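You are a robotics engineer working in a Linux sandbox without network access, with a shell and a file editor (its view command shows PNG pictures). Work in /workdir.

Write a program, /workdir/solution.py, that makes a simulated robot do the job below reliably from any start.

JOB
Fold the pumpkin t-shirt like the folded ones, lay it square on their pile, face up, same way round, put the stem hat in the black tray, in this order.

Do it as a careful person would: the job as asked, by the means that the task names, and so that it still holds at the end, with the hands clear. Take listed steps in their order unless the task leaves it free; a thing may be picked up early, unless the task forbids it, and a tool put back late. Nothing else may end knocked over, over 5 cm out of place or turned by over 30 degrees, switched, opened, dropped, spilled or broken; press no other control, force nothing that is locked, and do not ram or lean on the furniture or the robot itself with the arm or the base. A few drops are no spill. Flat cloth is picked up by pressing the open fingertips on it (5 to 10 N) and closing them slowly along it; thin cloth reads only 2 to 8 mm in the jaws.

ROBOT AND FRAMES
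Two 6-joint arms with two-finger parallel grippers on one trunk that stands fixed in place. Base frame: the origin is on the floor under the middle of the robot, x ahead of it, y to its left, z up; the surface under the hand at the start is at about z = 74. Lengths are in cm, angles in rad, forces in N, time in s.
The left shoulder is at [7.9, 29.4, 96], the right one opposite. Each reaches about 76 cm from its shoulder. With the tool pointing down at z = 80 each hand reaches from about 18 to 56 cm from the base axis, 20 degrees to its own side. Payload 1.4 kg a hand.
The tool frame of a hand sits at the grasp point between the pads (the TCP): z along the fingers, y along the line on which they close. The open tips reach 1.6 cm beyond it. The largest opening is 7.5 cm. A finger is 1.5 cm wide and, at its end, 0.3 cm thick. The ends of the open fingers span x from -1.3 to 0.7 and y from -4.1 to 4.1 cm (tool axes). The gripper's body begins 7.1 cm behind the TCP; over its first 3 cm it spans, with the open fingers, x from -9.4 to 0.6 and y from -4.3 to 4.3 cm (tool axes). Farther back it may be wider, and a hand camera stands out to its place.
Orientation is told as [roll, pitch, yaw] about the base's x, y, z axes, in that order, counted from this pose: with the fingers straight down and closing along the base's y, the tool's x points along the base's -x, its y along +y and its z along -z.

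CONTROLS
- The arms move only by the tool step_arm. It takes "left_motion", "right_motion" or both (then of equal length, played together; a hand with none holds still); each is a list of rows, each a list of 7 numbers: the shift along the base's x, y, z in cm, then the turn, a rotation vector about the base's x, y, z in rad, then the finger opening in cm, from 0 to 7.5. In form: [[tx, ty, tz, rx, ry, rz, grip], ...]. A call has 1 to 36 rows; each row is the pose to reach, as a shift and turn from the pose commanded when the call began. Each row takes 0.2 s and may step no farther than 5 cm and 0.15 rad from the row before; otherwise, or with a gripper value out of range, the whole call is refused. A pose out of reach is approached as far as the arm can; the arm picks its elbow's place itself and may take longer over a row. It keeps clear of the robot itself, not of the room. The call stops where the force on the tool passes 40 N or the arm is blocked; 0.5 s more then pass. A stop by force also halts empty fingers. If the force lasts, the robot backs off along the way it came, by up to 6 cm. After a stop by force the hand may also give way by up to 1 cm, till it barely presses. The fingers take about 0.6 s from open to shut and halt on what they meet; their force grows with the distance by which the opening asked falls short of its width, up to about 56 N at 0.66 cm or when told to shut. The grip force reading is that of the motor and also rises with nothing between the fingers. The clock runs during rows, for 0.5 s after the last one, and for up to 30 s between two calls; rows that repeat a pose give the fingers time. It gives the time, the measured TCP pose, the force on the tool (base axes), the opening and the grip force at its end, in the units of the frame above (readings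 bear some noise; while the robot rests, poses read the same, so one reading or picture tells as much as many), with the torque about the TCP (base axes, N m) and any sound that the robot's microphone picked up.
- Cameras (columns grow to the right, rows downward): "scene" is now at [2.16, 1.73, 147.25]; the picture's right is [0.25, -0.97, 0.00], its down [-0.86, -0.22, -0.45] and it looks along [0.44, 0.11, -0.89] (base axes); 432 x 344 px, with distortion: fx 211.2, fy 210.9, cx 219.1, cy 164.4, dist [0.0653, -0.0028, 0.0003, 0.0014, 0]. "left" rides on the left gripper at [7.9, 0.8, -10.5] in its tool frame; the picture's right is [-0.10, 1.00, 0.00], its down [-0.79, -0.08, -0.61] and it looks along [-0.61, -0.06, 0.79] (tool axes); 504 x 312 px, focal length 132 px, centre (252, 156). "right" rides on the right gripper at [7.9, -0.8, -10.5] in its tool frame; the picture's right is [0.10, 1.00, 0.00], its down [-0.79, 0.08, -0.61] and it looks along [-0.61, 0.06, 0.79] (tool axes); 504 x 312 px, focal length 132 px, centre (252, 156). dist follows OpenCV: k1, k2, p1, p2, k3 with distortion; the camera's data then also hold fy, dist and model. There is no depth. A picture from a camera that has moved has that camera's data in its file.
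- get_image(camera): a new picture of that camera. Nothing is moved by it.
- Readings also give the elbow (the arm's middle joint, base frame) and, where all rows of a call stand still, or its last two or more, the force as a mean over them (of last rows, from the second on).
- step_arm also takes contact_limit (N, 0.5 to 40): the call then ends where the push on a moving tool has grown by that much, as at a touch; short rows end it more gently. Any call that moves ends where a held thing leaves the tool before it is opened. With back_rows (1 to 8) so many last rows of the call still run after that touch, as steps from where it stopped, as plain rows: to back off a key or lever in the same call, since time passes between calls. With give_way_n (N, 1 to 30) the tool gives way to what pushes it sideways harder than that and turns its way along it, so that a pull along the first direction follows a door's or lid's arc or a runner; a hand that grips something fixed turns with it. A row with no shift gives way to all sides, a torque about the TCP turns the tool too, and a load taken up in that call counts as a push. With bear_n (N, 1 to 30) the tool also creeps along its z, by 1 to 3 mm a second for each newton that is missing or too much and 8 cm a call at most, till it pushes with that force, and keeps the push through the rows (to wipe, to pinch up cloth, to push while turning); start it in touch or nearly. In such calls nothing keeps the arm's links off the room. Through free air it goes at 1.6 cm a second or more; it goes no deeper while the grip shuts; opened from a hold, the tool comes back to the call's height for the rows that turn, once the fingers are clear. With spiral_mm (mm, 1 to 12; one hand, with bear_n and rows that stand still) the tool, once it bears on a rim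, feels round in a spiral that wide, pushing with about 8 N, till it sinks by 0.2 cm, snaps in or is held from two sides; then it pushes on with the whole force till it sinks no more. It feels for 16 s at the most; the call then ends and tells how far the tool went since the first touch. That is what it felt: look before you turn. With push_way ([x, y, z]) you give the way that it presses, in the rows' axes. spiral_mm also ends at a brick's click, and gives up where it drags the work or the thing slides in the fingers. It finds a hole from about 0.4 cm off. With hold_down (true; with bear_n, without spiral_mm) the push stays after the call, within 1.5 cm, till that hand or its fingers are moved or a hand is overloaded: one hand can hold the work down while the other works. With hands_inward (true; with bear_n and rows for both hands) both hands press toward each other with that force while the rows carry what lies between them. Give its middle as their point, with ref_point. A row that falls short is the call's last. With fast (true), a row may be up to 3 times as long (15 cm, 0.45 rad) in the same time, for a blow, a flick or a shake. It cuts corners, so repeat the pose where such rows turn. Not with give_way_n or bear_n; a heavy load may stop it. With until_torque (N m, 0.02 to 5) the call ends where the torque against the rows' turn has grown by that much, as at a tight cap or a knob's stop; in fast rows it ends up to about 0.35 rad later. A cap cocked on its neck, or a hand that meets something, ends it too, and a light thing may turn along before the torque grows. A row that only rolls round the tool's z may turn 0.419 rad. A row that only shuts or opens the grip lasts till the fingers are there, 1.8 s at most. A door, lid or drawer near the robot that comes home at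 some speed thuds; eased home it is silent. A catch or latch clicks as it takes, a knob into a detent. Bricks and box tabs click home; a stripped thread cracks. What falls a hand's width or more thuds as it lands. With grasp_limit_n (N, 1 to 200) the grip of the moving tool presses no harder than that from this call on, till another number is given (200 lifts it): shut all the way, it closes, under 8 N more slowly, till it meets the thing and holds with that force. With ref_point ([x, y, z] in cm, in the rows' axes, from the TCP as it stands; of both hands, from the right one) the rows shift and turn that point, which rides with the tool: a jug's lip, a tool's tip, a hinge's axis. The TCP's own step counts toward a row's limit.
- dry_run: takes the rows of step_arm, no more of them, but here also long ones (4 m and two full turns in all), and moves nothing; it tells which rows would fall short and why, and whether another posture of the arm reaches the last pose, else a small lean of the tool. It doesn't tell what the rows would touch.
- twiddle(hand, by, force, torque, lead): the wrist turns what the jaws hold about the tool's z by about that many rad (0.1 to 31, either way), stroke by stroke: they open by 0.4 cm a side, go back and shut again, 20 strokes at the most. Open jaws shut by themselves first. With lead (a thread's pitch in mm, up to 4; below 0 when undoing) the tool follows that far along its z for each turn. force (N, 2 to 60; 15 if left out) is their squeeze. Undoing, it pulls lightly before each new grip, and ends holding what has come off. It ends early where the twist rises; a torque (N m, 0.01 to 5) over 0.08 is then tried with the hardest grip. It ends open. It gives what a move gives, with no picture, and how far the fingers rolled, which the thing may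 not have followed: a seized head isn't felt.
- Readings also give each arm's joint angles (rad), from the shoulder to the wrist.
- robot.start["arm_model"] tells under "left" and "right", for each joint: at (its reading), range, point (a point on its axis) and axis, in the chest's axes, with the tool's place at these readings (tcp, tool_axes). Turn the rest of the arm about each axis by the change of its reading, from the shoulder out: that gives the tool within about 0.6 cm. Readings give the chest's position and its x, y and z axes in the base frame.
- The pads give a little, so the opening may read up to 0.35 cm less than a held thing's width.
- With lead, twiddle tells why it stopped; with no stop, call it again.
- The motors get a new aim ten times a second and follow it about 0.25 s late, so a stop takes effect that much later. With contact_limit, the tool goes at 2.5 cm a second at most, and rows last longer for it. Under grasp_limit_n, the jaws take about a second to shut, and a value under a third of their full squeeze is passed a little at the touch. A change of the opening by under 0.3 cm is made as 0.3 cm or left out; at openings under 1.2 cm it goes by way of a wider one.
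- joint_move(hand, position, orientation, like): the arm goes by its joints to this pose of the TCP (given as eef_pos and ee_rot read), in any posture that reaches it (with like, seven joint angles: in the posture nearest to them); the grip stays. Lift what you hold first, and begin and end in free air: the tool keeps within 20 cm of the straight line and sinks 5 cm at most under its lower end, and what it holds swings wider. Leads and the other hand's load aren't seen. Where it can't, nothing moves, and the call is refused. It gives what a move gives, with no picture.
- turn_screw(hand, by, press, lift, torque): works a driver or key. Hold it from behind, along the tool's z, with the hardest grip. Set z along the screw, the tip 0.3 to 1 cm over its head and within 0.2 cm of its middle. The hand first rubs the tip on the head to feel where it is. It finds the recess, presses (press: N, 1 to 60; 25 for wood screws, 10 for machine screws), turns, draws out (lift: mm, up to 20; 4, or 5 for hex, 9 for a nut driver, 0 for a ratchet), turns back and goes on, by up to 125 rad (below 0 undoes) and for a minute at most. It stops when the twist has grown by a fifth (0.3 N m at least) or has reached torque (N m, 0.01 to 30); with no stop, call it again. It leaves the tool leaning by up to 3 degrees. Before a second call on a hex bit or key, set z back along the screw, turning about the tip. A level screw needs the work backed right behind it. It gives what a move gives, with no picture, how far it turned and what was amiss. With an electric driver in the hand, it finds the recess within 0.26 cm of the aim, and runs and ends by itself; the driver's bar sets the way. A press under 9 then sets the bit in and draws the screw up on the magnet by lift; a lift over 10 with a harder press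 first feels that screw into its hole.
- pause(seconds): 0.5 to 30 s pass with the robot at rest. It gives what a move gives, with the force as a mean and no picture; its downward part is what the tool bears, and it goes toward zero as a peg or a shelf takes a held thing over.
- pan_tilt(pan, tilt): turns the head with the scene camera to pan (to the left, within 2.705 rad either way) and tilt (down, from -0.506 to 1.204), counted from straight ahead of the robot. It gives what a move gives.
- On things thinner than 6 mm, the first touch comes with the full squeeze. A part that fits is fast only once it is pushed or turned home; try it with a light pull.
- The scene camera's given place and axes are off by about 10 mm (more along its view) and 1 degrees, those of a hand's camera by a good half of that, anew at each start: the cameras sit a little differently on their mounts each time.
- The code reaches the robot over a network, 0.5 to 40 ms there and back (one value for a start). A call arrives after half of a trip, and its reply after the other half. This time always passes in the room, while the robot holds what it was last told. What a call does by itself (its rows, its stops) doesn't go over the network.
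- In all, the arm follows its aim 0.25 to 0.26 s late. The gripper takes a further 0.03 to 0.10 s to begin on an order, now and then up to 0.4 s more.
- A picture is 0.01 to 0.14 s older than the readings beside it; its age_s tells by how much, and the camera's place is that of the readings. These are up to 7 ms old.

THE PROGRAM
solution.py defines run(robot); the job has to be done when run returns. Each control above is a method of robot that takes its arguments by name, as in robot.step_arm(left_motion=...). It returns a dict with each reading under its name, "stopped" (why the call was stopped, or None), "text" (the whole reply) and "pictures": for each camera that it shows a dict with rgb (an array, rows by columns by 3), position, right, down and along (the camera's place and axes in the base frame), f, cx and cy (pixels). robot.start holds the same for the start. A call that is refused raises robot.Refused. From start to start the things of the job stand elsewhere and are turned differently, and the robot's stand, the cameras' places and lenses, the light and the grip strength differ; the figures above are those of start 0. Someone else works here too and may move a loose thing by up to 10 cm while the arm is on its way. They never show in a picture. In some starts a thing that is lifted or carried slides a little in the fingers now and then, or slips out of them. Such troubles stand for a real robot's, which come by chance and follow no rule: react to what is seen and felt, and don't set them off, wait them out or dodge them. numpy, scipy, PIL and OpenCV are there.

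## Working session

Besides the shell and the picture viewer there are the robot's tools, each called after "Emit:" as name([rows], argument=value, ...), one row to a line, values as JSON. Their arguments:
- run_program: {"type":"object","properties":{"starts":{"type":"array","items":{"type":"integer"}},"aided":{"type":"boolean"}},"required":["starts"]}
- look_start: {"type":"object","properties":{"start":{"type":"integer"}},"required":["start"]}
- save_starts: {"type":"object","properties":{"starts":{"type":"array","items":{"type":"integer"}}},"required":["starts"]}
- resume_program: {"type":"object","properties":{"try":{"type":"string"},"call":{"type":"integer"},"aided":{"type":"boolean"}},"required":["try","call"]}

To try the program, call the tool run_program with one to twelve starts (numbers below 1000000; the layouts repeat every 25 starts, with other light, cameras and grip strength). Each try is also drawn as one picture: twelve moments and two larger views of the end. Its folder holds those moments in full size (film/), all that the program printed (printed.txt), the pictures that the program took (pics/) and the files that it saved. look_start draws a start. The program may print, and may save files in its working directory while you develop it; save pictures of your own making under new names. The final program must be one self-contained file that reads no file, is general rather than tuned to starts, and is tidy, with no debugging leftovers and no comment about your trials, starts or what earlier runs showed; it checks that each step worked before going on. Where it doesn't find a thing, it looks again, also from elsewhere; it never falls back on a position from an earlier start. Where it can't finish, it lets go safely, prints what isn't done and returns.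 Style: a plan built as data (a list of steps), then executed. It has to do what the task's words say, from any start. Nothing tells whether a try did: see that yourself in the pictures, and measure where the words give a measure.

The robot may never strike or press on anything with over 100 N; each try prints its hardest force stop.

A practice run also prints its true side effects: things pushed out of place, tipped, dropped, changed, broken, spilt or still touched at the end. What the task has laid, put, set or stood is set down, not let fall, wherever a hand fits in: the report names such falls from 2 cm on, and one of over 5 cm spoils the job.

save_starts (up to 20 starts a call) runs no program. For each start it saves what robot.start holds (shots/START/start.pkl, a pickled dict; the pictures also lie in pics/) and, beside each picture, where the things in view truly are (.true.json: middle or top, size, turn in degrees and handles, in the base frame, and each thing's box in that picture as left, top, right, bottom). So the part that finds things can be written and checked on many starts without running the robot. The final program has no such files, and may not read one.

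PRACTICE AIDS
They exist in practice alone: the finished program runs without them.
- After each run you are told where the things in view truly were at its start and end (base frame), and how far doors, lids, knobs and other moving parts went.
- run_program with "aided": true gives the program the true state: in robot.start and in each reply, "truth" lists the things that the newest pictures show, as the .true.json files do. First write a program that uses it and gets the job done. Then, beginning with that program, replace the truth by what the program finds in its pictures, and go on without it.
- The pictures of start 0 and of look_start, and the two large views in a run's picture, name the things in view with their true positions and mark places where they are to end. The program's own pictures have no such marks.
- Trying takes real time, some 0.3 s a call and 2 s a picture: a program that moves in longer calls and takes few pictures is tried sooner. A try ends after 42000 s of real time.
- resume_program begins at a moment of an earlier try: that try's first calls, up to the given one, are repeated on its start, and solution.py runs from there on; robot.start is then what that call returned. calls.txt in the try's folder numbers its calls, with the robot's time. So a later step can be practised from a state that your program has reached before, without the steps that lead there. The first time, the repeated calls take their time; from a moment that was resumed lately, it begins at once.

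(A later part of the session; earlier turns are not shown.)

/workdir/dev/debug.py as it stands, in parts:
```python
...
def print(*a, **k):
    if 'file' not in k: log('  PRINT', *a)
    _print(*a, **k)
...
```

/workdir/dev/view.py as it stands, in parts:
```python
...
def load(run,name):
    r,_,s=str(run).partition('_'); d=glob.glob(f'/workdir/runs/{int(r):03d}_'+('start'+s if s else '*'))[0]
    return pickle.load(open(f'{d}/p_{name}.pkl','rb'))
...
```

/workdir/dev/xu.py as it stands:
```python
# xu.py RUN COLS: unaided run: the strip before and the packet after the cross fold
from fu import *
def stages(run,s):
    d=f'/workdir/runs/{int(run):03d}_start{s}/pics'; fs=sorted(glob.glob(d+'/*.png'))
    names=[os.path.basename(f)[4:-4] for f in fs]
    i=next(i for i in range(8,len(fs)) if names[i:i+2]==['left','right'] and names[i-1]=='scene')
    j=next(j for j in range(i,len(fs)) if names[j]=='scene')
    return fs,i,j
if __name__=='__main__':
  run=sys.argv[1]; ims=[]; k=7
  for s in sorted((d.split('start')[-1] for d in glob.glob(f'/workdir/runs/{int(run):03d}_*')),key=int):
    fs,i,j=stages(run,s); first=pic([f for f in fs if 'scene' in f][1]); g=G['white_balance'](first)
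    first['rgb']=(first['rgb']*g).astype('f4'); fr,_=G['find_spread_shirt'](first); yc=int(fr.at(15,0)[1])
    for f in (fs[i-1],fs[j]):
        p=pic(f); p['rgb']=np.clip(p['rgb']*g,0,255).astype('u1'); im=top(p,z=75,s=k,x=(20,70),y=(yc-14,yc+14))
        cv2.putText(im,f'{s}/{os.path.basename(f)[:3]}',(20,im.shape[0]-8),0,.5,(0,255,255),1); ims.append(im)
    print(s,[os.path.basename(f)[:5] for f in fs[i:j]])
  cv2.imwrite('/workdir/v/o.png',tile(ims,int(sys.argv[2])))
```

```bash
cd /workdir/dev; cat debug.py | head -120; tail -60 ../runs/038_start423/log.txt | cut -c1-330
```

```text
# ================= development only =================
import os, re, pickle, glob
_m = re.search(r'(\d+)_start(\d+)', os.getcwd())
RUN, START = (int(_m[1]), int(_m[2])) if _m else (0, int(os.environ.get('START', 0)))
_LOG = open('log.txt', 'w')
np.set_printoptions(precision=2, suppress=True, linewidth=200)
def log(*a): print(*a, file=_LOG, flush=True)
class D: step = 0; calls = 0; count = {}; resume = None; stop = 99; tag = ''; truth = []
def _caller():
    import sys
    f = sys._getframe(2); names = []
    while f:
        if f.f_code.co_name not in ('move', 'play', 'bear', 'call', 'settle', 'nudge', '<dictcomp>', '<listcomp>', '<genexpr>', 'picture', 'from_hand'): names.append(f.f_code.co_name)
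        f = f.f_back
    return names[0]
class Proxy:
    def __init__(s, robot): s._r = robot; s.start = robot.start; s.Refused = robot.Refused; s.last = robot.start
    def __getattr__(s, name):
        def call(**kw):
            D.calls += 1
            r = getattr(s._r, name)(**kw)
            if name == 'step_arm':
                s.last = r; out = f"{D.calls} [{r['time_s']:.0f}] {_caller()}"
                for h in SIDES:
                    if h + '_motion' in kw:
                        R = Rotation.from_euler('xyz', r[h + '_ee_rot']).as_matrix() @ POINTING_DOWN
                        out += f" {h[0]}{np.round(r[h + '_eef_pos'] + R @ TIP, 1)}{np.degrees(r[h + '_ee_rot']).round().astype(int)} F{np.round(r[h + '_force']).astype(int)} o{r[h + '_opening']}/{r[h + '_finger_force']:.0f}"
                log(re.sub(r'\[ +', '[', re.sub(' +', ' ', out)), ('STOP ' + str(r['stopped'])[:100]) if r['stopped'] else '')
                for line in r['text'].split('\n'):
                    if not re.match(r'(time_s|left_|right_|chest|head|stopped|stops so|(left|right) joints allow)', line): log('  !!', line[:160])
            if name == 'get_image':
                cam = kw['camera']; key = f"{D.step}{cam[0]}"; D.count[key] = D.count.get(key, -1) + 1
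                data = (r['pictures'][cam], {k: v for k, v in r.items() if k != 'pictures'}, {k: v for k, v in s.last.items() if k != 'pictures'})
                for n in [f"{key}{D.count[key]}"] + [f"S{D.step}"] * (cam == 'scene'): pickle.dump(data, open(f'p_{n}.pkl', 'wb'))
                D.truth = r.get('truth') or []
                T = [t for t in D.truth if t['name'] == ('stem hat' if D.step == len(PLAN) - 1 else 'pumpkin t-shirt')]
                log(f"{D.calls} pic {key}{D.count[key]}", *(([T[0]['own_corners'], T[0]['neck'], T[0]['top_z']] if 'neck' in T[0] else [T[0]['centre'], T[0]['tilt']]) if T else []))
            return r
        return call
def _logged(name, show):
    f = globals()[name]
    def g(*a, **k):
        r = f(*a, **k); log('  >', name, show(r, a)); return r
    globals()[name] = g
_logged('match', lambda r, a: f"{r[0][:2]} q{r[1]:.2f} at {(a[2] + r[0])[:2]}")
_logged('mount_error', lambda r, a: r); _logged('find_hat', lambda r, a: r); _logged('take_edge', lambda r, a: np.array([r.gap, *r.aside.values()])); _logged('find_tray', lambda r, a: r and r.origin[:2])
def _plain(v):
    if isinstance(v, (Frame, Patch)): return ('@', type(v).__name__, _plain(vars(v)))
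    if isinstance(v, Pose): return ('@', 'Pose', v._asdict())
    return {k: _plain(x) for k, x in v.items()} if isinstance(v, dict) else v
def _rich(v):
    if isinstance(v, tuple) and v and isinstance(v[0], str) and v[0] == '@':
        if v[1] == 'Pose': return Pose(**v[2])
        o = object.__new__(globals()[v[1]]); vars(o).update(_rich(v[2])); return o
    return {k: _rich(x) for k, x in v.items()} if isinstance(v, dict) else v
def peek(job, *cams):
    for c in cams: job.eyes.picture(c)
_carry_out = carry_out
def carry_out(job, step):
    D.step = PLAN.index(step)
    if D.step > D.stop: return True
    if D.resume:
        if D.step < D.resume[1]: return True
        st = _rich(pickle.load(open(f'/workdir/runs/{D.resume[0]:03d}_start{START}/state{D.resume[-1]}.pkl', 'rb'))); D.resume = None
        job.arms.aim = st.pop('aim'); job.eyes.mount = st.pop('mount'); job.eyes.gains = st.pop('gains'); job.eyes.head = st.pop('head'); D.calls = st.pop('calls'); vars(job).update(st)
    st = {k: v for k, v in vars(job).items() if k not in ('arms', 'eyes', 'pair')}
    pickle.dump(_plain(dict(st, aim=job.arms.aim, mount=job.eyes.mount, gains=job.eyes.gains, head=job.eyes.head, calls=D.calls)), open(f'state{D.step}.pkl', 'wb'))
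    log(f"== {D.step} {step.name} (call {D.calls}) bias {job.bias[:2]}")
    ok = _carry_out(job, step)
    if D.step == 13: log('  > square:', ok); ok = True
    c = job.cloth
    if c is not None: log('  > after:', ok, 'shirt', job.shirt.origin[:2], round(job.shirt.deg, 1), *(('box', c.frame.origin[:2], c.frame.deg, np.array([c.length, c.width, c.fill])) if c.frame else ('out', np.array(job.outermost(1)), np.array(job.outermost(-1)))))
    return ok
_print = print
def print(*a, **k):
    if 'file' not in k: log('  PRINT', *a)
    _print(*a, **k)
_run = run
def run(robot):
    _run(Proxy(robot))
    if D.stop < 99: robot.pan_tilt(pan=2.6, tilt=-.4)
_release = release
def release(arms, hands, *a):
    for h in list(hands)[:1]: arms.robot.get_image(camera=h)
    _release(arms, hands, *a)
    for h in list(hands)[:1]: arms.robot.get_image(camera=h)
_check_hold = check_hold
def check_hold(arms, hands):
    for h in hands if len(hands) > 1 else (): arms.robot.get_image(camera=h)
    _check_hold(arms, hands)
_logged('missed_layers', lambda r, a: r)
_logged('match_face', lambda r, a: f"shift {np.array(a[0].frame.local(r[0].origin))} turn {r[0].deg - a[0].frame.deg} q{r[1]:.2f}")
_fold_excess = Job.fold_excess
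def fold_excess(self, side):
    w = _fold_excess(self, side); log(f'  > hem_width {w[0]:.2f} {w[1]:.2f}'); return w
Job.fold_excess = fold_excess
_logged('overreach', lambda r, a: np.array(list(r.values()))); _logged('room_before_hem', lambda r, a: r)
147 [168] carry l[29.7 -12.8 85. ][-6 -34 -86] F[-1 2 0] o0.69/12 r[29.5 -21.7 83.8][6 -34 88] F[-2 1 1] o0.75/14 
148 [169] carry l[33.5 -13.2 81.7][-9 -33 -85] F[-2 1 1] o0.69/12 r[33.5 -22.2 81. ][10 -34 86] F[0 2 1] o0.75/14 
149 pic 12l1 [[33.7, -10.9, 81.2], [33.7, -22.1, 80.3], [32.0, -12.6, 79.4], [34.2, -17.0, 80.2]] [32.3, -17.3, 81.3] 83.5
150 [172] release l[42.7 -10.5 86. ][12 -32 -95] F[2 -2 0] o4.22/0 r[42.4 -24.5 85.5][-11 -32 97] F[0 0 -1] o4.26/0 
151 pic 12l2 [[37.8, -9.9, 79.2], [35.1, -21.8, 78.6], [31.9, -12.3, 79.3], [34.9, -16.4, 78.7]] [39.0, -16.5, 79.1] 82.5
152 [173] let_fall l[39.4 -4.5 89.2][12 -32 -95] F[2 -2 0] o4.22/0 r[39.7 -30.7 88.5][-11 -32 97] F[0 1 0] o4.26/0 
  > after: True shirt [25.68 18.62] -0.8 box [41.41 15.01] -5.0 [21.78 18.23  0.99]
== 13 set it square on the pile (call 152) bias [ 1.2 -0.7]
153 [179] park l[23.8 49.5 97.4][0 -16 45] F[-1 0 0] o3.92/0 r[24. -44.8 97.3][-3 -15 -29] F[0 1 -1] o3.95/0 
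154 pic 13s0 [[37.8, -9.9, 79.2], [35.1, -21.8, 78.6], [31.9, -12.3, 79.3], [34.9, -16.4, 78.7]] [39.0, -16.5, 79.1] 82.5
  > match_face shift [ 2.  -0.5] turn 2.0 q0.96
155 [184] come l[27.3 -11.8 87.9][0 -33 -88] F[-2 2 -1] o2.11/0 r[27.6 -21.9 87.1][0 -33 92] F[2 0 0] o2.14/0 
156 [185] drag l[27.4 -12.1 83.3][0 -33 -88] F[0 0 1] o2.11/0 r[28. -21.9 83.3][-1 -33 92] F[0 -1 0] o2.14/0 
157 [187] press l[27.3 -12.2 80.9][0 -33 -88] F[1 1 0] o1.82/0 r[28. -21.9 80.8][-1 -33 92] F[0 -1 2] o1.86/0 
158 [190] press l[27.5 -12.5 79.8][1 -34 -89] F[-1 2 4] o1.89/2 r[28.1 -21.7 79.3][-1 -33 92] F[0 -1 4] o1.86/0 
159 [192] drag l[26.5 -12.4 79.9][4 -37 -92] F[2 -1 4] o2.02/0 r[27.1 -20.8 79.3][-5 -33 93] F[2 -2 3] o1.84/0 
160 [194] drag l[25.2 -11.7 79.9][5 -38 -92] F[3 -1 4] o2.02/0 r[25.9 -20.6 79.3][-7 -33 94] F[2 -1 3] o1.84/0 
161 [194] drag l[25.1 -11.5 79.9][5 -39 -93] F[2 -2 3] o2.02/0 r[25.6 -20.6 79.3][-8 -33 95] F[2 0 4] o1.82/0 
162 [196] lift l[24.9 -10.8 82.5][0 -32 -90] F[0 0 0] o2.03/0 r[24.9 -21. 82.2][1 -33 90] F[0 0 -2] o1.86/0 
163 [196] drag l[25. -8.9 86.6][0 -32 -89] F[0 0 0] o2.03/0 r[25. -23.1 86.3][1 -32 90] F[0 0 -1] o1.86/0 
164 [202] park l[24.1 49.2 96.8][0 -16 45] F[0 -1 0] o3.84/0 r[23.8 -44.6 97.3][-3 -15 -29] F[-1 0 -3] o3.95/0 
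165 pic 13s1 [[36.5, -8.8, 79.1], [33.8, -21.2, 78.6], [30.5, -11.5, 79.2], [33.3, -15.5, 78.6]] [36.9, -15.9, 78.9] 82.5
  > match_face shift [-0.14  0.4 ] turn 1.0 q0.97
  > square: True
  > after: True shirt [25.68 18.62] -0.8 box [41.41 15.01] -5.0 [21.78 18.23  0.99]
== 14 put the hat in the tray (call 165) bias [ 1.2 -0.7]
166 pic 14s0 [63.3, -1.7, 76.3] 0
  > find_tray [ 48.   -21.75]
167 pic 14s1 [63.3, -1.7, 76.3] 0
  > find_hat [62.61 -1.53 74.  ]
168 [207] come r[64.1 -2. 89.2][0 -45 26] F[0 0 1] o7.02/0 
169 [208] hover_over_hat r[64.2 -2. 89.2][0 -45 26] F[1 1 1] o7.02/0 
170 pic 14r0 [63.3, -1.7, 76.3] 0
  > find_hat [63.84 -1.45 74.18]
171 [209] hover_over_hat r[64.3 -1.4 81.3][0 -42 26] F[-3 -1 0] o7.02/0 
172 pic 14r1 [63.3, -1.7, 76.3] 0
  > find_hat [63.36 -1.99 74.22]
173 [210] take_hat r[63.6 -1.8 78.2][0 -41 26] F[2 2 0] o5.54/0 
174 [211] arrive r[63.9 -1.6 78.4][0 -43 26] F[0 0 1] o5.54/0 
175 [212] arrive r[63.8 -1.8 77.2][0 -43 26] F[0 0 0] o5.54/0 
176 [216] take_hat r[63.8 -1.9 76.9][0 -43 25] F[1 0 1] o1.18/11 
177 [218] take_hat r[63.1 -2.2 78.9][0 -41 25] F[-2 0 0] o1.02/15 
178 [221] move_hat r[50. -21.7 81.5][0 -42 39] F[1 0 -1] o0.88/14 
179 pic 14r2 [50.1, -21.6, 81.0] 2
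  > find_tray [ 48.45 -20.95]
180 [222] move_hat r[48.5 -21. 80.5][1 -41 39] F[1 0 -1] o0.88/13 
181 pic 14r3 [48.6, -21.0, 80.1] 2
  > find_tray [ 48.45 -20.95]
182 [222] move_hat r[49.1 -20.7 79.9][0 -43 40] F[0 -1 0] o0.88/13 
183 [225] move_hat r[49.1 -20.6 77.1][0 -43 41] F[-2 -1 4] o0.9/15 STOP stopped in row 6 (right hand): the force on the tool passed its limit at 40 N (the readings are from
  PRINT Trouble in 'put the hat in the tray': stopped in row 6 (right hand): the force on the tool passed its limit at 40 N (the readings are from after the stop); the commanded pose is now the measured one
184 [226] let_go r[49.7 -20.5 77.1][-2 -45 41] F[-2 -1 4] o0.9/15 
185 [227] let_go r[49.5 -20.6 76.6][-1 -44 41] F[0 -1 0] o5.06/0 
186 [228] rise r[48.8 -20.8 86.9][0 -43 40] F[-1 1 -1] o5.06/0 
187 [232] park r[23.9 -44.7 97.5][-3 -15 -29] F[-1 1 -2] o3.95/0 
188 pic 14s2 [50.0, -20.7, 76.7] 0
  > find_tray [ 48.   -21.75]
189 pic 14s3 [50.0, -20.7, 76.7] 0
  > find_hat [ 50.07 -20.7   74.  ]
  > after: True shirt [25.68 18.62] -0.8 box [41.41 15.01] -5.0 [21.78 18.23  0.99]
```

View /workdir/v/o.png

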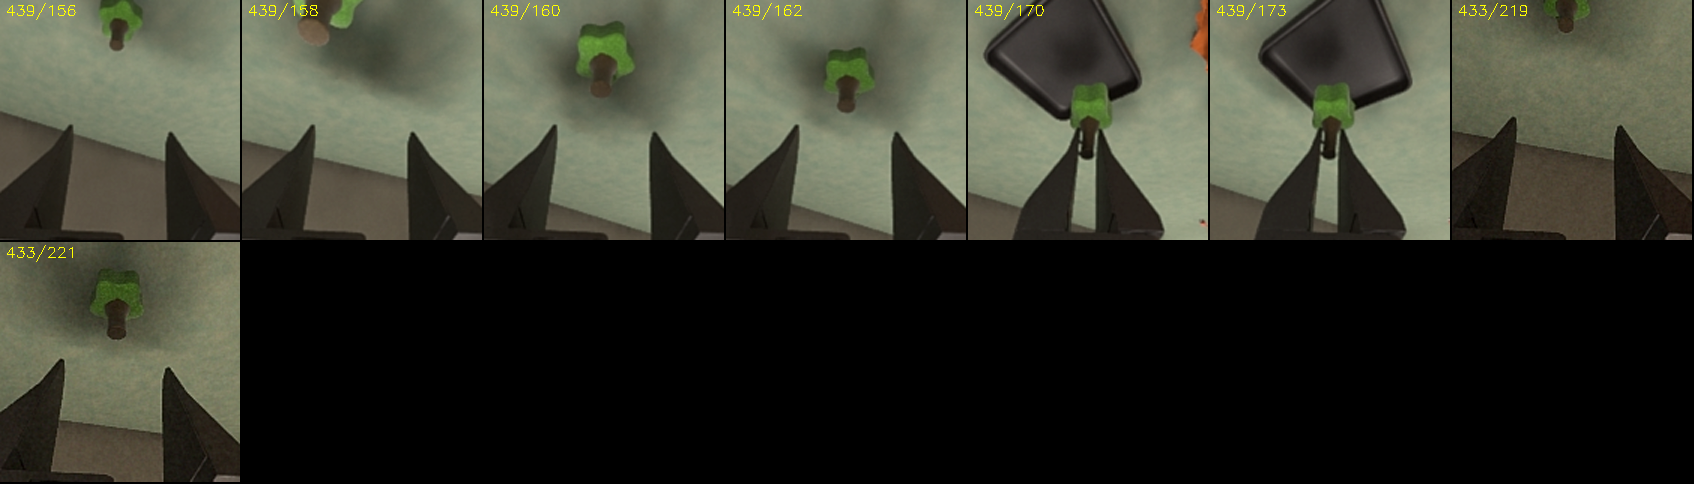

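```bash
cd /workdir/dev; cat fu.py; cat mu.py; python3 mu.py 40; python3 mu.py 39; cat eu.py
```

```text
# fu.py RUN COLS [starts]: unaided run -> pile before / stack after, drawn from above in the pile's frame
from view import *
import json,runpy
from PIL import Image
G=runpy.run_path('/workdir/dev/final_33.py')
def pic(f):
    p=json.load(open(f[:-4]+'.json')); p={k:(np.array(v) if isinstance(v,list) else v) for k,v in p.items()}
    p['rgb']=np.array(Image.open(f).convert('RGB')); return p
TRUE=json.load(open('true_piles.json'))
def frame_view(p,fr,z,k,h=14):
    U,V=np.meshgrid(np.arange(h,-h,-1/k),np.arange(h,-h,-1/k),indexing='ij')
    P=fr.origin+U[...,None]*fr.u+V[...,None]*fr.v; P[...,2]=z
    u,v=project(p,P); return cv2.remap(np.ascontiguousarray(p['rgb'][:,:,::-1]),u.astype('f4'),v.astype('f4'),cv2.INTER_CUBIC)
def prepared(run,s):
    fs=sorted(glob.glob(f'/workdir/runs/{int(run):03d}_start{s}/pics/*_scene.png'))
    first,last=pic(fs[1]),pic(fs[-1]); g=G['white_balance'](first)
    for p in (first,last): p['rgb']=np.clip(p['rgb']*g,0,255).astype('f4')
    x,y,deg=TRUE[str(int(s)%25)]
    return first,last,G['Frame'](np.array([x,y]),deg+90)
if __name__=='__main__':
    run=sys.argv[1]; k=float(os.environ.get('K',11)); ims=[]
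    starts=sys.argv[3].split(',') if len(sys.argv)>3 else sorted((d.split('start')[-1] for d in glob.glob(f'/workdir/runs/{int(run):03d}_*')),key=int)
    for s in starts:
        first,last,fr=prepared(run,s)
        box=G['find_pile'](first,fr.origin)
        # register the camera by the pile's print, whose place on the pile is fixed
        off=(fr.origin+fr.u*(-4.25)+fr.v*(-.3)-box.printed.mean(0))*[1,1,0]
        for p in (first,last): p['position']=p['position']+off
        for p,z in ((first,78.1),(last,79.8))[0 if os.environ.get('B') else 1:]:
            im=cv2.convertScaleAbs(frame_view(p,fr,z,k),alpha=1.05); px=lambda u,v:(int((14-v)*k),int((14-u)*k))
            for m,c in ((0,(255,255,255)),(2.5,(0,255,255)),(-2.5,(0,255,255))):
                Q=[px(i*(9.95+m),j*(9+m)) for i,j in((1,1),(1,-1),(-1,-1),(-1,1))]
                if m==0: cv2.polylines(im,[np.array(Q)],True,c,1)
                else:
                    for q in Q: cv2.drawMarker(im,q,c,0,7)
            cv2.putText(im,s,(2,14),0,.5,(0,255,255),1); ims.append(im)
    cv2.imwrite('/workdir/v/o.png',tile(ims,int(sys.argv[2])))
# mu.py RUN..: size of the laid shirt from the last scene picture (pile frame); for aided runs also the true box
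from fu import *
def measure(run,s):
    first,last,fr=prepared(run,s)
    box=G['find_pile'](first,fr.origin)
    off=(fr.origin+fr.u*(-3.7)+fr.v*(-.3)-box.printed.mean(0))*[1,1,0]
    out=[]
    for p,z in ((first,77.6),(last,79.3)):
        p['position']=p['position']+off
        view=G['TopView'](p,z,fr.origin,17,0.1); pt=G['nearest'](view.patches(view.orange(),150),fr.origin)
        u,v=fr.local(pt.points)
        rows=[(v[abs(u-a)<.3].max(),v[abs(u-a)<.3].min()) for a in np.arange(-7,6.1,1) if (abs(u-a)<.3).any()]
        L,R=np.array(rows).T
        out.append((L,R,np.percentile(u[abs(v)<6],.3),u.max(),u[(v>6.3)&(v<7.3)].max(),u[(v<-6.3)&(v>-7.3)].max()))
    return out
for run in sys.argv[1:]:
  for d in sorted(glob.glob(f'/workdir/runs/{int(run):03d}_*'),key=lambda d:int(d.split('start')[-1])):
    s=d.split('start')[-1]
    try: (L0,R0,n0,f0,a0,b0),(L,R,n,f,a,b)=measure(run,s)
    except Exception as e: print(s,'?',e); continue
    t=''
    if os.path.exists(d+'/p_S14.pkl'):
        r=load(f'{run}_{s}','S14')[1]; T=[t for t in r['truth'] if t['name']=='pumpkin t-shirt'][0]; t=f" TRUE size {T.get('size')}"
    print(f"{s}: pile w {np.median(L0-R0):.1f} u {n0:.1f}..{f0:.1f} sh {a0:.1f},{b0:.1f}| laid w med {np.median(L-R):.1f} max {L.max()-R.min():.1f} L {np.median(L):.1f}/{L.max():.1f} R {np.median(R):.1f}/{R.min():.1f} u {n:.1f}..{f:.1f} len {f-n:.1f} sh {a:.1f},{b:.1f}{t}")
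432: pile w 16.7 u -9.6..9.4 sh 8.2,8.3| laid w med 18.9 max 19.7 L 10.1/10.3 R -9.1/-9.4 u -9.6..10.1 len 19.7 sh 10.1,8.3
433: pile w 17.1 u -9.8..9.5 sh 8.4,8.3| laid w med 18.6 max 19.4 L 9.2/9.6 R -9.3/-9.8 u -10.1..10.0 len 20.2 sh 8.4,8.8
434: pile w 16.8 u -9.6..9.6 sh 8.4,8.4| laid w med 17.8 max 18.6 L 9.1/9.4 R -8.6/-9.2 u -9.8..9.5 len 19.3 sh 8.2,9.0
435: pile w 17.4 u -10.1..9.4 sh 8.4,8.3| laid w med 18.9 max 19.6 L 9.7/10.2 R -9.2/-9.4 u -11.2..10.3 len 21.5 sh 9.4,9.3
436: pile w 17.2 u -10.0..9.3 sh 8.3,8.1| laid w med 19.0 max 20.1 L 9.3/9.5 R -9.7/-10.6 u -10.3..10.3 len 20.6 sh 9.3,9.8
437: pile w 16.9 u -9.7..9.4 sh 8.3,8.3| laid w med 17.6 max 18.3 L 8.8/9.1 R -8.8/-9.2 u -10.3..9.6 len 19.9 sh 9.3,9.1
438: pile w 16.4 u -9.4..9.4 sh 8.4,8.1| laid w med 17.6 max 18.4 L 8.8/9.1 R -8.8/-9.3 u -10.7..10.1 len 20.9 sh 8.4,9.1
439: pile w 16.3 u -9.7..8.6 sh 7.5,7.4| laid w med 17.6 max 18.2 L 9.6/10.0 R -7.9/-8.1 u -11.2..8.0 len 19.2 sh 6.8,6.5
442: pile w 17.1 u -9.9..9.4 sh 8.5,8.3| laid w med 18.3 max 19.4 L 9.3/9.6 R -9.0/-9.8 u -10.7..8.9 len 19.6 sh 8.6,8.6
443: pile w 16.7 u -9.8..9.2 sh 8.1,8.0| laid w med 17.8 max 18.3 L 9.2/9.4 R -8.5/-8.9 u -9.8..10.0 len 19.8 sh 9.2,8.5
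444: pile w 16.9 u -9.9..9.5 sh 8.3,8.2| laid w med 18.8 max 19.5 L 10.2/10.6 R -8.5/-9.0 u -10.5..9.7 len 20.2 sh 9.6,8.9
445: pile w 17.0 u -9.6..9.6 sh 8.7,8.5| laid w med 18.5 max 19.7 L 10.2/10.5 R -8.4/-9.2 u -11.5..8.9 len 20.4 sh 8.5,8.0
415: pile w 16.8 u -9.8..9.6 sh 8.4,8.3| laid w med 18.5 max 19.8 L 9.0/9.5 R -9.5/-10.3 u -10.0..11.2 len 21.2 sh 9.2,10.4
422: pile w 17.3 u -9.9..9.5 sh 8.3,8.4| laid w med 18.3 max 19.0 L 9.1/9.5 R -9.2/-9.5 u -10.2..10.0 len 20.1 sh 9.2,8.8
424: pile w 17.0 u -9.6..9.6 sh 8.6,8.5| laid w med 18.3 max 19.2 L 9.3/10.0 R -9.0/-9.2 u -10.5..9.9 len 20.3 sh 9.5,8.7
425: pile w 17.1 u -10.1..9.3 sh 8.2,8.1| laid w med 18.2 max 18.6 L 8.9/9.2 R -9.3/-9.5 u -10.2..10.0 len 20.2 sh 9.0,8.3
426: pile w 16.8 u -9.8..9.3 sh 8.1,8.1| laid w med 18.3 max 19.2 L 9.3/9.9 R -8.9/-9.3 u -9.9..9.2 len 19.1 sh 8.9,8.6
427: pile w 17.0 u -9.9..9.5 sh 8.5,8.3| laid w med 18.2 max 18.9 L 9.8/10.0 R -8.3/-8.9 u -10.4..9.4 len 19.8 sh 8.8,8.7
428: pile w 16.4 u -9.8..8.9 sh 7.7,7.4| laid w med 18.1 max 18.4 L 9.3/9.6 R -8.8/-8.8 u -11.0..9.8 len 20.8 sh 9.4,7.7
430: pile w 16.7 u -9.3..9.1 sh 7.9,8.0| laid w med 18.3 max 19.3 L 9.7/10.1 R -8.6/-9.2 u -9.5..9.3 len 18.8 sh 8.5,8.9
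431: pile w 16.8 u -9.7..9.3 sh 8.1,8.1| laid w med 18.0 max 19.4 L 9.7/10.3 R -8.6/-9.1 u -10.9..9.4 len 20.3 sh 8.7,8.6
446: pile w 16.8 u -9.3..9.3 sh 8.1,8.0| laid w med 18.0 max 19.0 L 8.9/9.6 R -9.0/-9.3 u -9.4..9.9 len 19.3 sh 9.0,9.1
448: pile w 16.9 u -9.7..9.4 sh 8.3,8.2| laid w med 18.5 max 18.7 L 9.5/9.7 R -8.9/-9.0 u -9.8..9.6 len 19.4 sh 9.4,9.1
479: pile w 16.9 u -9.8..9.4 sh 8.2,8.0| laid w med 19.1 max 20.6 L 10.3/11.4 R -8.8/-9.2 u -10.0..9.8 len 19.8 sh 8.9,9.7
# eu.py RUN COLS: the stack in the last film moment of film.png (unmarked), enlarged
from view import *
ims=[]
for d in sorted(glob.glob(f'/workdir/runs/{int(sys.argv[1]):03d}_*'),key=lambda d:int(d.split('start')[-1])):
    im=cv2.imread(d+'/film.png'); big=im[600:1000,0:640]; small=im[400:600,960:1280].astype(float)
    m=((small[...,2]-small[...,1])/(small.sum(-1)+12)>.15); m[:,:170]=0; m[:90]=0; m[160:]=0
    n,l,st,c=cv2.connectedComponentsWithStats(m.astype('u1')); x,y=c[1+st[1:,4].argmax()].astype(int)
    a=cv2.resize(im[400+y-28:400+y+28,960+x-28:960+x+28],(224,224),interpolation=cv2.INTER_CUBIC)
    b=cv2.resize(big[2*y-56:2*y+56,2*x-56:2*x+56],(336,336),interpolation=cv2.INTER_CUBIC)
    b=cv2.convertScaleAbs(b,alpha=1.2); cv2.putText(b,d.split('start')[-1],(2,14),0,.5,(255,255,255),1); ims.append(b)
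cv2.imwrite('/workdir/v/o.png',tile(ims,int(sys.argv[2])))
```

View /workdir/runs/040_start442/film.png

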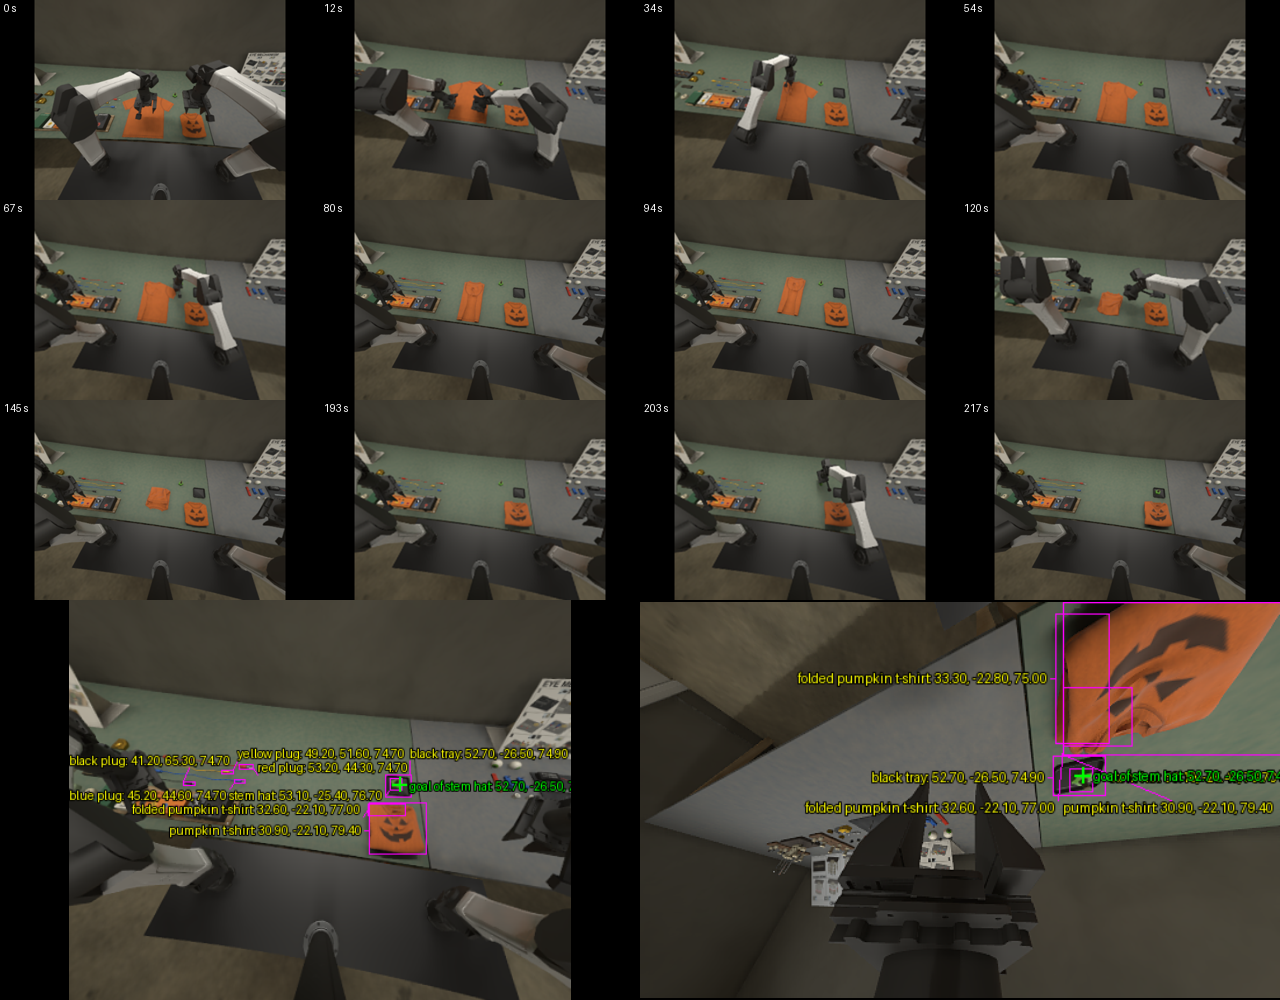

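```bash
cd /workdir/dev; python3 mu.py 38; python3 - <<'E'
from view import *
r=load('38_423','S14')[1]
for t in r['truth']:
    if 'shirt' in t['name']: print(t)
E
cat a12.py; python3 a12.py 38
```

```text
12: pile w 17.0 u -10.0..9.2 sh 8.0,8.0| laid w med 18.1 max 18.5 L 9.4/9.7 R -8.7/-8.8 u -11.4..9.4 len 20.8 sh 8.5,7.9 TRUE size None
46: pile w 17.2 u -9.4..9.8 sh 8.6,8.6| laid w med 19.1 max 19.8 L 9.7/9.8 R -9.3/-10.0 u -9.5..9.4 len 18.9 sh 9.0,9.3 TRUE size None
303: pile w 16.9 u -9.6..9.6 sh 8.7,8.4| laid w med 18.6 max 20.0 L 9.5/9.9 R -9.0/-10.1 u -11.7..9.5 len 21.2 sh 8.7,8.7 TRUE size None
309: pile w 16.7 u -9.7..9.4 sh 8.1,8.1| laid w med 18.4 max 19.5 L 8.5/8.9 R -9.8/-10.6 u -10.0..10.2 len 20.2 sh 9.7,9.2 TRUE size None
310: pile w 16.9 u -10.0..9.3 sh 8.1,8.0| laid w med 18.3 max 18.9 L 9.2/9.6 R -9.0/-9.3 u -11.1..8.7 len 19.8 sh 8.6,7.9 TRUE size None
401: pile w 16.8 u -9.4..9.5 sh 8.3,8.4| laid w med 19.1 max 20.0 L 9.3/9.7 R -9.9/-10.3 u -9.5..9.5 len 19.0 sh 8.3,8.5 TRUE size None
406: pile w 16.9 u -10.0..9.3 sh 8.2,8.1| laid w med 17.5 max 19.2 L 8.8/10.2 R -8.7/-9.0 u -10.2..9.8 len 20.0 sh 9.2,9.2 TRUE size None
407: pile w 17.2 u -9.8..9.5 sh 8.3,8.5| laid w med 19.5 max 20.7 L 9.7/10.4 R -9.9/-10.3 u -10.2..9.3 len 19.5 sh 8.9,8.8 TRUE size None
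419: pile w 17.3 u -10.1..9.6 sh 8.4,8.4| laid w med 19.4 max 20.5 L 10.4/10.9 R -8.9/-9.6 u -10.4..10.8 len 21.3 sh 9.9,10.0 TRUE size None
423: pile w 17.1 u -9.9..9.6 sh 8.4,8.4| laid w med 18.3 max 19.4 L 9.6/10.2 R -8.9/-9.2 u -9.9..9.8 len 19.7 sh 8.9,9.2 TRUE size None
429: pile w 16.9 u -9.7..9.5 sh 8.3,8.1| laid w med 17.9 max 19.4 L 8.9/9.2 R -9.1/-10.2 u -9.8..9.5 len 19.4 sh 9.2,8.6 TRUE size None
454: pile w 16.9 u -9.8..9.1 sh 8.0,7.8| laid w med 19.6 max 19.9 L 10.1/10.3 R -9.5/-9.6 u -9.9..9.4 len 19.3 sh 8.7,8.6 TRUE size None
{'name': 'pumpkin t-shirt', 'centre': [27.7, -15.0, 79.2], 'corners': [[37.5, -6.2, 78.3], [19.5, -6.2, 79.1], [18.8, -23.4, 79.7], [35.7, -24.3, 79.1]], 'top_z': 82.5, 'own_corners': [[36.5, -8.8, 79.1], [33.8, -21.2, 78.6], [30.5, -11.5, 79.2], [33.3, -15.5, 78.6]], 'lies_open': 0.29, 'neck': [36.9, -15.9, 78.9]}
{'name': 'folded pumpkin t-shirt', 'centre': [28.1, -15.2, 77.0], 'size': [18.0, 19.9, 2.0], 'yaw': -91.0, 'tilt': 0, 'foot_top_z': [76.0, 78.1]}
{'name': 'folded pumpkin t-shirt', 'centre': [28.7, -15.9, 75.0], 'size': [18.0, 19.9, 2.0], 'yaw': -94.0, 'tilt': 0, 'foot_top_z': [73.7, 76.2]}
# a12.py RUN [name]: laid shirt in the pile's frame (pile: u +-9.95, v +-9, nape 8.7)
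from view import *
run=sys.argv[1]; names=sys.argv[2:] or ['13s0','S13']
for d in sorted(glob.glob(f'/workdir/runs/{int(run):03d}_start*')):
    s=d.split('start')[-1]; prev=None
    for name in names:
        try: p,r,_=load(f'{run}_{s}',name)
        except Exception: continue
        P=[t for t in r['truth'] if t['name'].startswith('folded')]; T=[t for t in r['truth'] if t['name']=='pumpkin t-shirt'][0]
        if not P: continue
        P=max(P,key=lambda t:t['centre'][2]); c=np.array(P['centre']); a=np.radians(P['yaw']+90); R=np.array([[np.cos(a),np.sin(a)],[-np.sin(a),np.cos(a)]])
        f=lambda q:(np.array(q)[...,:2]-c[:2])@R.T
        C=f(T['corners']); C=np.array([C[np.argmax(C@w)] for w in ((-1,1),(-1,-1),(1,1),(1,-1))])
        g=lambda q:'%5.1f,%5.1f'%tuple(q)
        out=f"NL{g(C[0])} NR{g(C[1])} FL{g(C[2])} FR{g(C[3])} nape{g(f(T['neck']))} z{T['neck'][2]-78.1:4.1f} hem{g(f(T['own_corners'][0]))}|{g(f(T['own_corners'][1]))} mid{g(f(T['centre']))} h{T['top_z']-78.1:.1f} o{T['lies_open']}"
        if out!=prev: print(s if prev is None else '  +',out)
        prev=out
12 NL -8.8,  9.7 NR-10.4, -8.4 FL  6.9,  9.0 FR  6.9, -8.6 nape  8.0,  0.7 z 0.3 hem  5.7,  3.3|  5.4, -4.3 mid -1.9,  0.3 h3.4 o0.28
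303 NL-11.9,  7.3 NR -9.8,-10.8 FL  7.0,  7.5 FR  7.4, -9.4 nape  7.4, -0.5 z 0.1 hem  4.1,  5.0|  2.1, -5.7 mid -2.9, -1.2 h3.2 o0.3
  + NL-11.6,  8.2 NR-10.2, -9.8 FL  7.1,  7.9 FR  6.3, -9.7 nape  7.4, -0.3 z 0.1 hem  4.1,  5.6|  1.6, -5.1 mid -3.1, -0.5 h3.3 o0.31
309 NL -7.4,  7.1 NR -6.7,-11.0 FL  9.4,  6.8 FR 10.0, -8.6 nape 10.6, -0.6 z-0.2 hem  8.3,  3.3|  7.9, -6.3 mid  0.8, -1.5 h3.7 o0.27
  + NL -8.1,  7.5 NR -7.5,-10.5 FL  7.7,  8.2 FR  9.4, -8.8 nape  8.8,  0.6 z 0.6 hem  7.4,  3.9|  7.6, -6.2 mid -0.1, -0.9 h3.7 o0.28
310 NL -9.7,  9.5 NR-10.4, -8.8 FL  7.2,  9.4 FR  7.2, -8.2 nape  7.7,  0.1 z 0.3 hem  6.2,  5.9|  4.9, -5.5 mid -1.9,  0.1 h3.4 o0.29
401 NL -5.6,  8.1 NR -6.6,-10.3 FL 10.7,  7.9 FR 11.0, -9.3 nape 11.6, -0.5 z 1.4 hem 10.4,  4.3|  9.3, -6.8 mid  2.0, -0.9 h3.3 o0.29
  + NL -9.2,  8.2 NR -9.0,-10.3 FL  7.6,  9.4 FR  8.2, -8.6 nape  8.0,  0.5 z 1.4 hem  7.4,  5.4|  7.2, -6.8 mid -1.0, -0.4 h3.6 o0.29
406 NL -6.2,  7.9 NR -9.6, -7.5 FL  9.3,  8.5 FR  8.7, -8.4 nape  7.5,  0.0 z 3.3 hem  8.6,  4.8|  6.1, -5.3 mid  0.2,  0.4 h5.2 o0.26
  + NL -8.4,  6.7 NR -9.6, -8.0 FL  6.8, 10.3 FR  6.8, -8.9 nape  8.6,  1.0 z 0.2 hem  7.4,  5.2|  5.8, -5.7 mid -0.8,  0.0 h4.2 o0.28
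407 NL -4.9,  9.1 NR -5.6, -9.4 FL 12.3,  8.5 FR 12.3, -8.4 nape 12.5, -0.3 z-1.7 hem 10.1,  3.0| 10.0, -6.5 mid  3.1, -0.3 h3.5 o0.29
  + NL-10.4,  8.8 NR -9.5, -9.8 FL  6.9,  9.7 FR  7.4, -8.1 nape  8.1,  0.4 z 0.1 hem  5.6,  3.5|  5.7, -6.3 mid -1.7, -0.0 h3.2 o0.3
419 NL -8.6,  9.9 NR -8.1, -9.0 FL  6.9, 10.6 FR  9.0, -7.3 nape  8.8,  1.2 z 0.1 hem  6.9,  6.9|  6.3, -5.7 mid -0.9,  0.8 h3.8 o0.29
423 NL -7.1,  8.3 NR -7.6, -9.0 FL 10.6,  8.0 FR 10.1, -9.5 nape 10.8, -1.1 z 1.0 hem  9.5,  5.5|  7.0, -6.5 mid  1.2, -0.6 h4.4 o0.28
  + NL -8.8,  8.8 NR -9.2, -8.4 FL  9.2,  9.2 FR  7.8, -9.0 nape  8.8, -0.5 z 0.8 hem  8.3,  6.5|  5.8, -5.9 mid -0.4,  0.2 h4.4 o0.29
429 NL -5.7,  6.4 NR -6.3, -8.5 FL 10.0,  7.3 FR 11.1,-10.3 nape 11.3, -3.0 z 0.4 hem  8.5,  3.7|  8.8, -7.1 mid  2.1, -1.7 h4.2 o0.27
  + NL -7.1,  7.8 NR -9.3, -7.3 FL  7.7,  8.7 FR  6.3, -9.8 nape  8.6, -1.3 z 0.3 hem  7.0,  4.0|  4.7, -6.9 mid -1.0, -0.3 h4.1 o0.26
454 NL -7.9,  9.2 NR -6.6, -9.1 FL  9.4,  9.2 FR 10.0, -7.7 nape 10.4,  0.3 z 0.4 hem  8.7,  5.0|  6.8, -5.0 mid  0.6,  0.2 h3.5 o0.29
  + NL -9.3,  9.1 NR -8.1, -9.3 FL  8.3,  9.4 FR  7.9, -8.2 nape  8.3, -0.2 z 0.8 hem  7.7,  5.3|  6.1, -4.6 mid -0.7,  0.2 h3.1 o0.29
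46 NL -4.6, 10.2 NR -4.5, -7.8 FL 12.5,  7.1 FR 11.3, -8.6 nape 11.2, -0.7 z-0.8 hem 10.3,  3.2|  9.1, -5.4 mid  2.5,  0.6 h4.6 o0.27
  + NL -8.7,  9.1 NR -8.7, -9.2 FL  6.9,  8.5 FR  6.9, -9.4 nape  7.7, -0.6 z 0.2 hem  6.8,  3.2|  5.7, -6.0 mid -1.4, -0.1 h3.6 o0.28
```

```bash
cd /workdir/dev; cat su.py; cat hu.py; ls ../runs/040_start442/pics | grep png | tr '\n' ' '; K=20 python3 fu.py 40 3 442,433,437
```

```text
# su.py RUN COLS start:idx,idx ... : scene pictures of an unaided run from above
from fu import *
run=sys.argv[1]; ims=[]; k=float(os.environ.get('K',6))
for spec in sys.argv[3:]:
    s,idx=spec.split(':'); d=f'/workdir/runs/{int(run):03d}_start{s}/pics'
    fs=sorted(glob.glob(d+'/*_scene.png')); first=pic(fs[1]); g=G['white_balance'](first); first['rgb']=(first['rgb']*g).astype('f4')
    fr,_=G['find_spread_shirt'](first); yc=int(fr.at(15,0)[1])
    for i in idx.split(','):
        f=glob.glob(f'{d}/{int(i):03d}_*.png')[0]; p=pic(f)
        if 'scene' in f:
            p['rgb']=np.clip(p['rgb']*g,0,255).astype('u1'); im=top(p,z=75,s=k,x=(16,72),y=(yc-18,yc+18))
        else: im=cv2.convertScaleAbs(cv2.resize(p['rgb'][30:230,130:374,::-1],None,fx=1.35,fy=1.35,interpolation=cv2.INTER_CUBIC),alpha=1.25)
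        cv2.putText(im,f'{s}/{i}',(20,im.shape[0]-8),0,.5,(0,255,255),1); ims.append(im)
cv2.imwrite('/workdir/v/o.png',tile(ims,int(sys.argv[2])))
# hu.py RUN: unaided run: where the hem's corner lay from the tips, by the program's own match, at each hem picture
from xu import *
G=runpy.run_path('/workdir/dev/final_35.py'); Pose,Frame=G['Pose'],G['Frame']
from scipy.spatial.transform import Rotation as Rot
def pose(f,grip):
    p=pic(f); h=f.split('_')[-1][:-4]; sg=1 if h=='left' else -1
    A=np.array([[-.10*sg,1,0],[-.79,-.08*sg,-.61],[-.61,-.06*sg,.79]]); B=np.array([p['right'],p['down'],p['along']])
    R=Rot.from_matrix(B.T@A).as_matrix()
    return h,p,Pose(p['position']-R@[7.9,.8*sg,-10.5]+R@[0,0,1.6],R,grip)
class E(G['Eyes']):
    def __init__(s): s.mount={}; s.gains={}; s.arms=s
    def pose(s,h): return s.P
    def picture(s,h):
        if h not in s.gains: s.gains[h]=G['white_balance'](s.p)
        return {**s.p,'rgb':(s.p['rgb']*s.gains[h]).astype('f4')}
    def at(s,f,grip): h,s.p,s.P=pose(f,grip); return h
def eyes(fs):
    e=E()
    for n in ('_left','_right'):
        h=e.at([f for f in fs if n in f][1],5.5); m=G['mount_error'](e.picture(h),e.P); e.mount[h]=np.zeros(3) if m is None else m
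    return e
if __name__=='__main__':
  for run in sys.argv[1:]:
    for s in sorted((d.split('start')[-1] for d in glob.glob(f'/workdir/runs/{int(run):03d}_*')),key=int):
        fs,i,j=stages(run,s); e=eyes(fs); out=f"{s:>3}"
        for f in fs[i+4:j-6]:
            h=e.at(f,3.8); sg=1 if h=='left' else -1
            if e.P.tip[2]>76.2: continue
            fr=Frame(e.P.tip,0); fr=fr.shifted(-.5*fr.u-sg*6.6*fr.v); fl=e.P.finger_tips()[:,2].min()
            sh,q=G['match'](e.from_hand(h),fr.polygon([(0,9),(20,9),(20,-9),(0,-9)]),fr.at(0,sg*6.6),(fl,fl+.7))
            s2,q2=G['match'](e.from_hand(h),fr.polygon([(0,9),(20,9),(20,-9),(0,-9)]),fr.at(0,sg*9),(fl,fl+.7),size=5.5,search=5)
            out+=f" | {h[0]} z{e.P.tip[2]:.1f} du{sh[0]:4.1f}/{s2[0]:4.1f} in{2.4+sg*sh[1]:4.1f}/{2.4+sg*s2[1]:4.1f} q{q2:.2f}"
        print(out)
000_left.png 000_right.png 000_scene.png 004_scene.png 005_scene.png 007_left.png 008_right.png 011_left.png 012_right.png 015_left.png 016_right.png 020_scene.png 022_left.png 024_left.png 028_left.png 033_scene.png 038_scene.png 039_scene.png 050_scene.png 051_scene.png 053_right.png 055_right.png 060_right.png 065_scene.png 067_scene.png 072_scene.png 083_scene.png 084_scene.png 087_left.png 088_right.png 090_left.png 091_right.png 094_left.png 095_right.png 100_left.png 101_right.png 106_left.png 107_right.png 109_left.png 110_right.png 117_scene.png 128_scene.png 129_scene.png 132_left.png 133_right.png 135_left.png 136_right.png 140_left.png 141_right.png 143_left.png 144_right.png 147_left.png 148_right.png 153_right.png 157_left.png 158_right.png 171_scene.png 172_scene.png 173_scene.png 176_right.png 178_right.png 185_right.png 187_right.png 194_scene.png 195_scene.png 
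```

View /workdir/v/o.png

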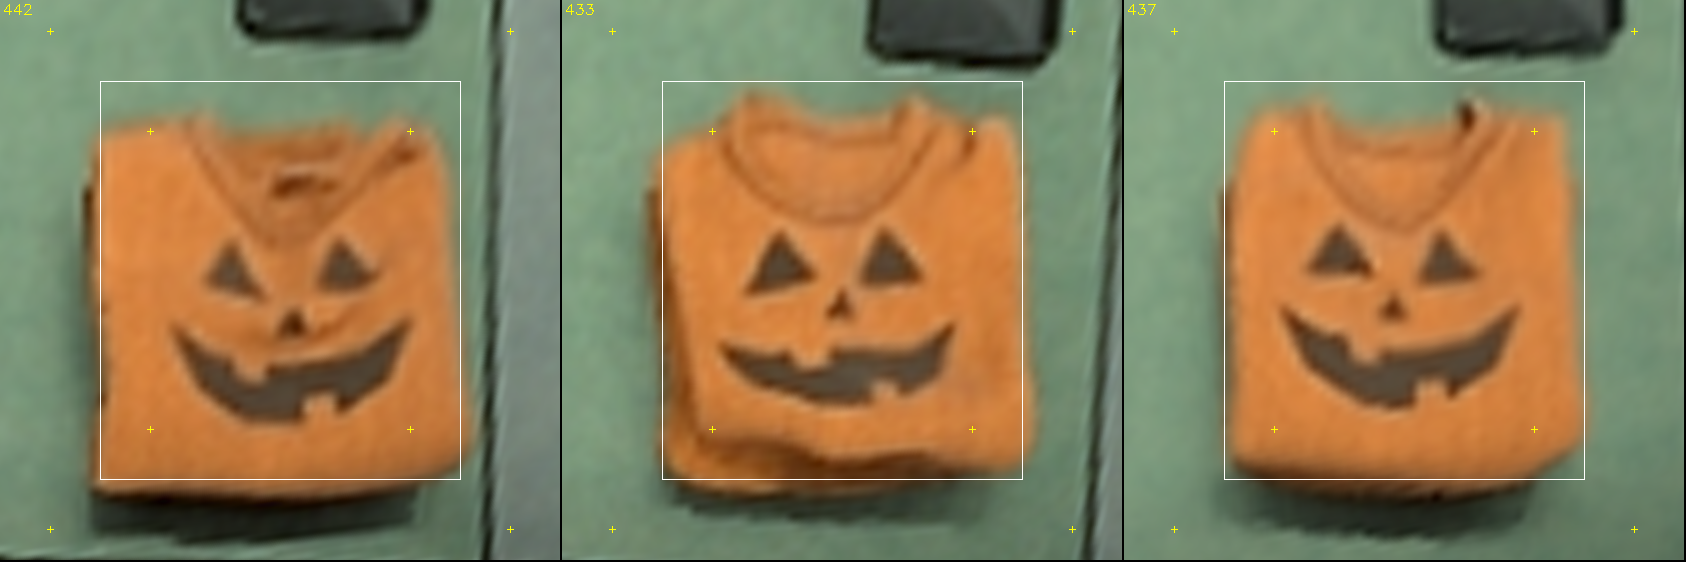

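```bash
cd /workdir/dev; K=5 python3 su.py 40 5 442:117,128,143,144,147,148,153,157,158; sed -n 95,130p ../runs/040_start442/calls.txt | tr '\n' ';'
```

```text
95 116.0 s step_arm;96 117.9 s step_arm;97 118.8 s step_arm;98 119.5 s step_arm;99 124.9 s step_arm;100 124.9 s get_image;101 127.5 s step_arm;102 128.2 s step_arm;103 130.3 s step_arm;104 136.7 s step_arm;105 137.8 s step_arm;106 138.8 s step_arm;107 141.7 s step_arm;108 144.9 s step_arm;109 144.9 s get_image;110 145.0 s get_image;111 150.2 s step_arm;112 151.3 s step_arm;113 151.3 s get_image;114 151.4 s get_image;115 152.1 s step_arm;116 152.1 s get_image;117 152.1 s get_image;118 153.1 s step_arm;119 155.2 s step_arm;120 155.2 s get_image;121 155.3 s get_image;122 156.2 s step_arm;123 156.2 s get_image;124 156.2 s get_image;125 157.2 s step_arm;126 159.3 s step_arm;127 159.3 s get_image;128 159.3 s get_image;129 160.5 s step_arm;130 162.6 s step_arm;
```

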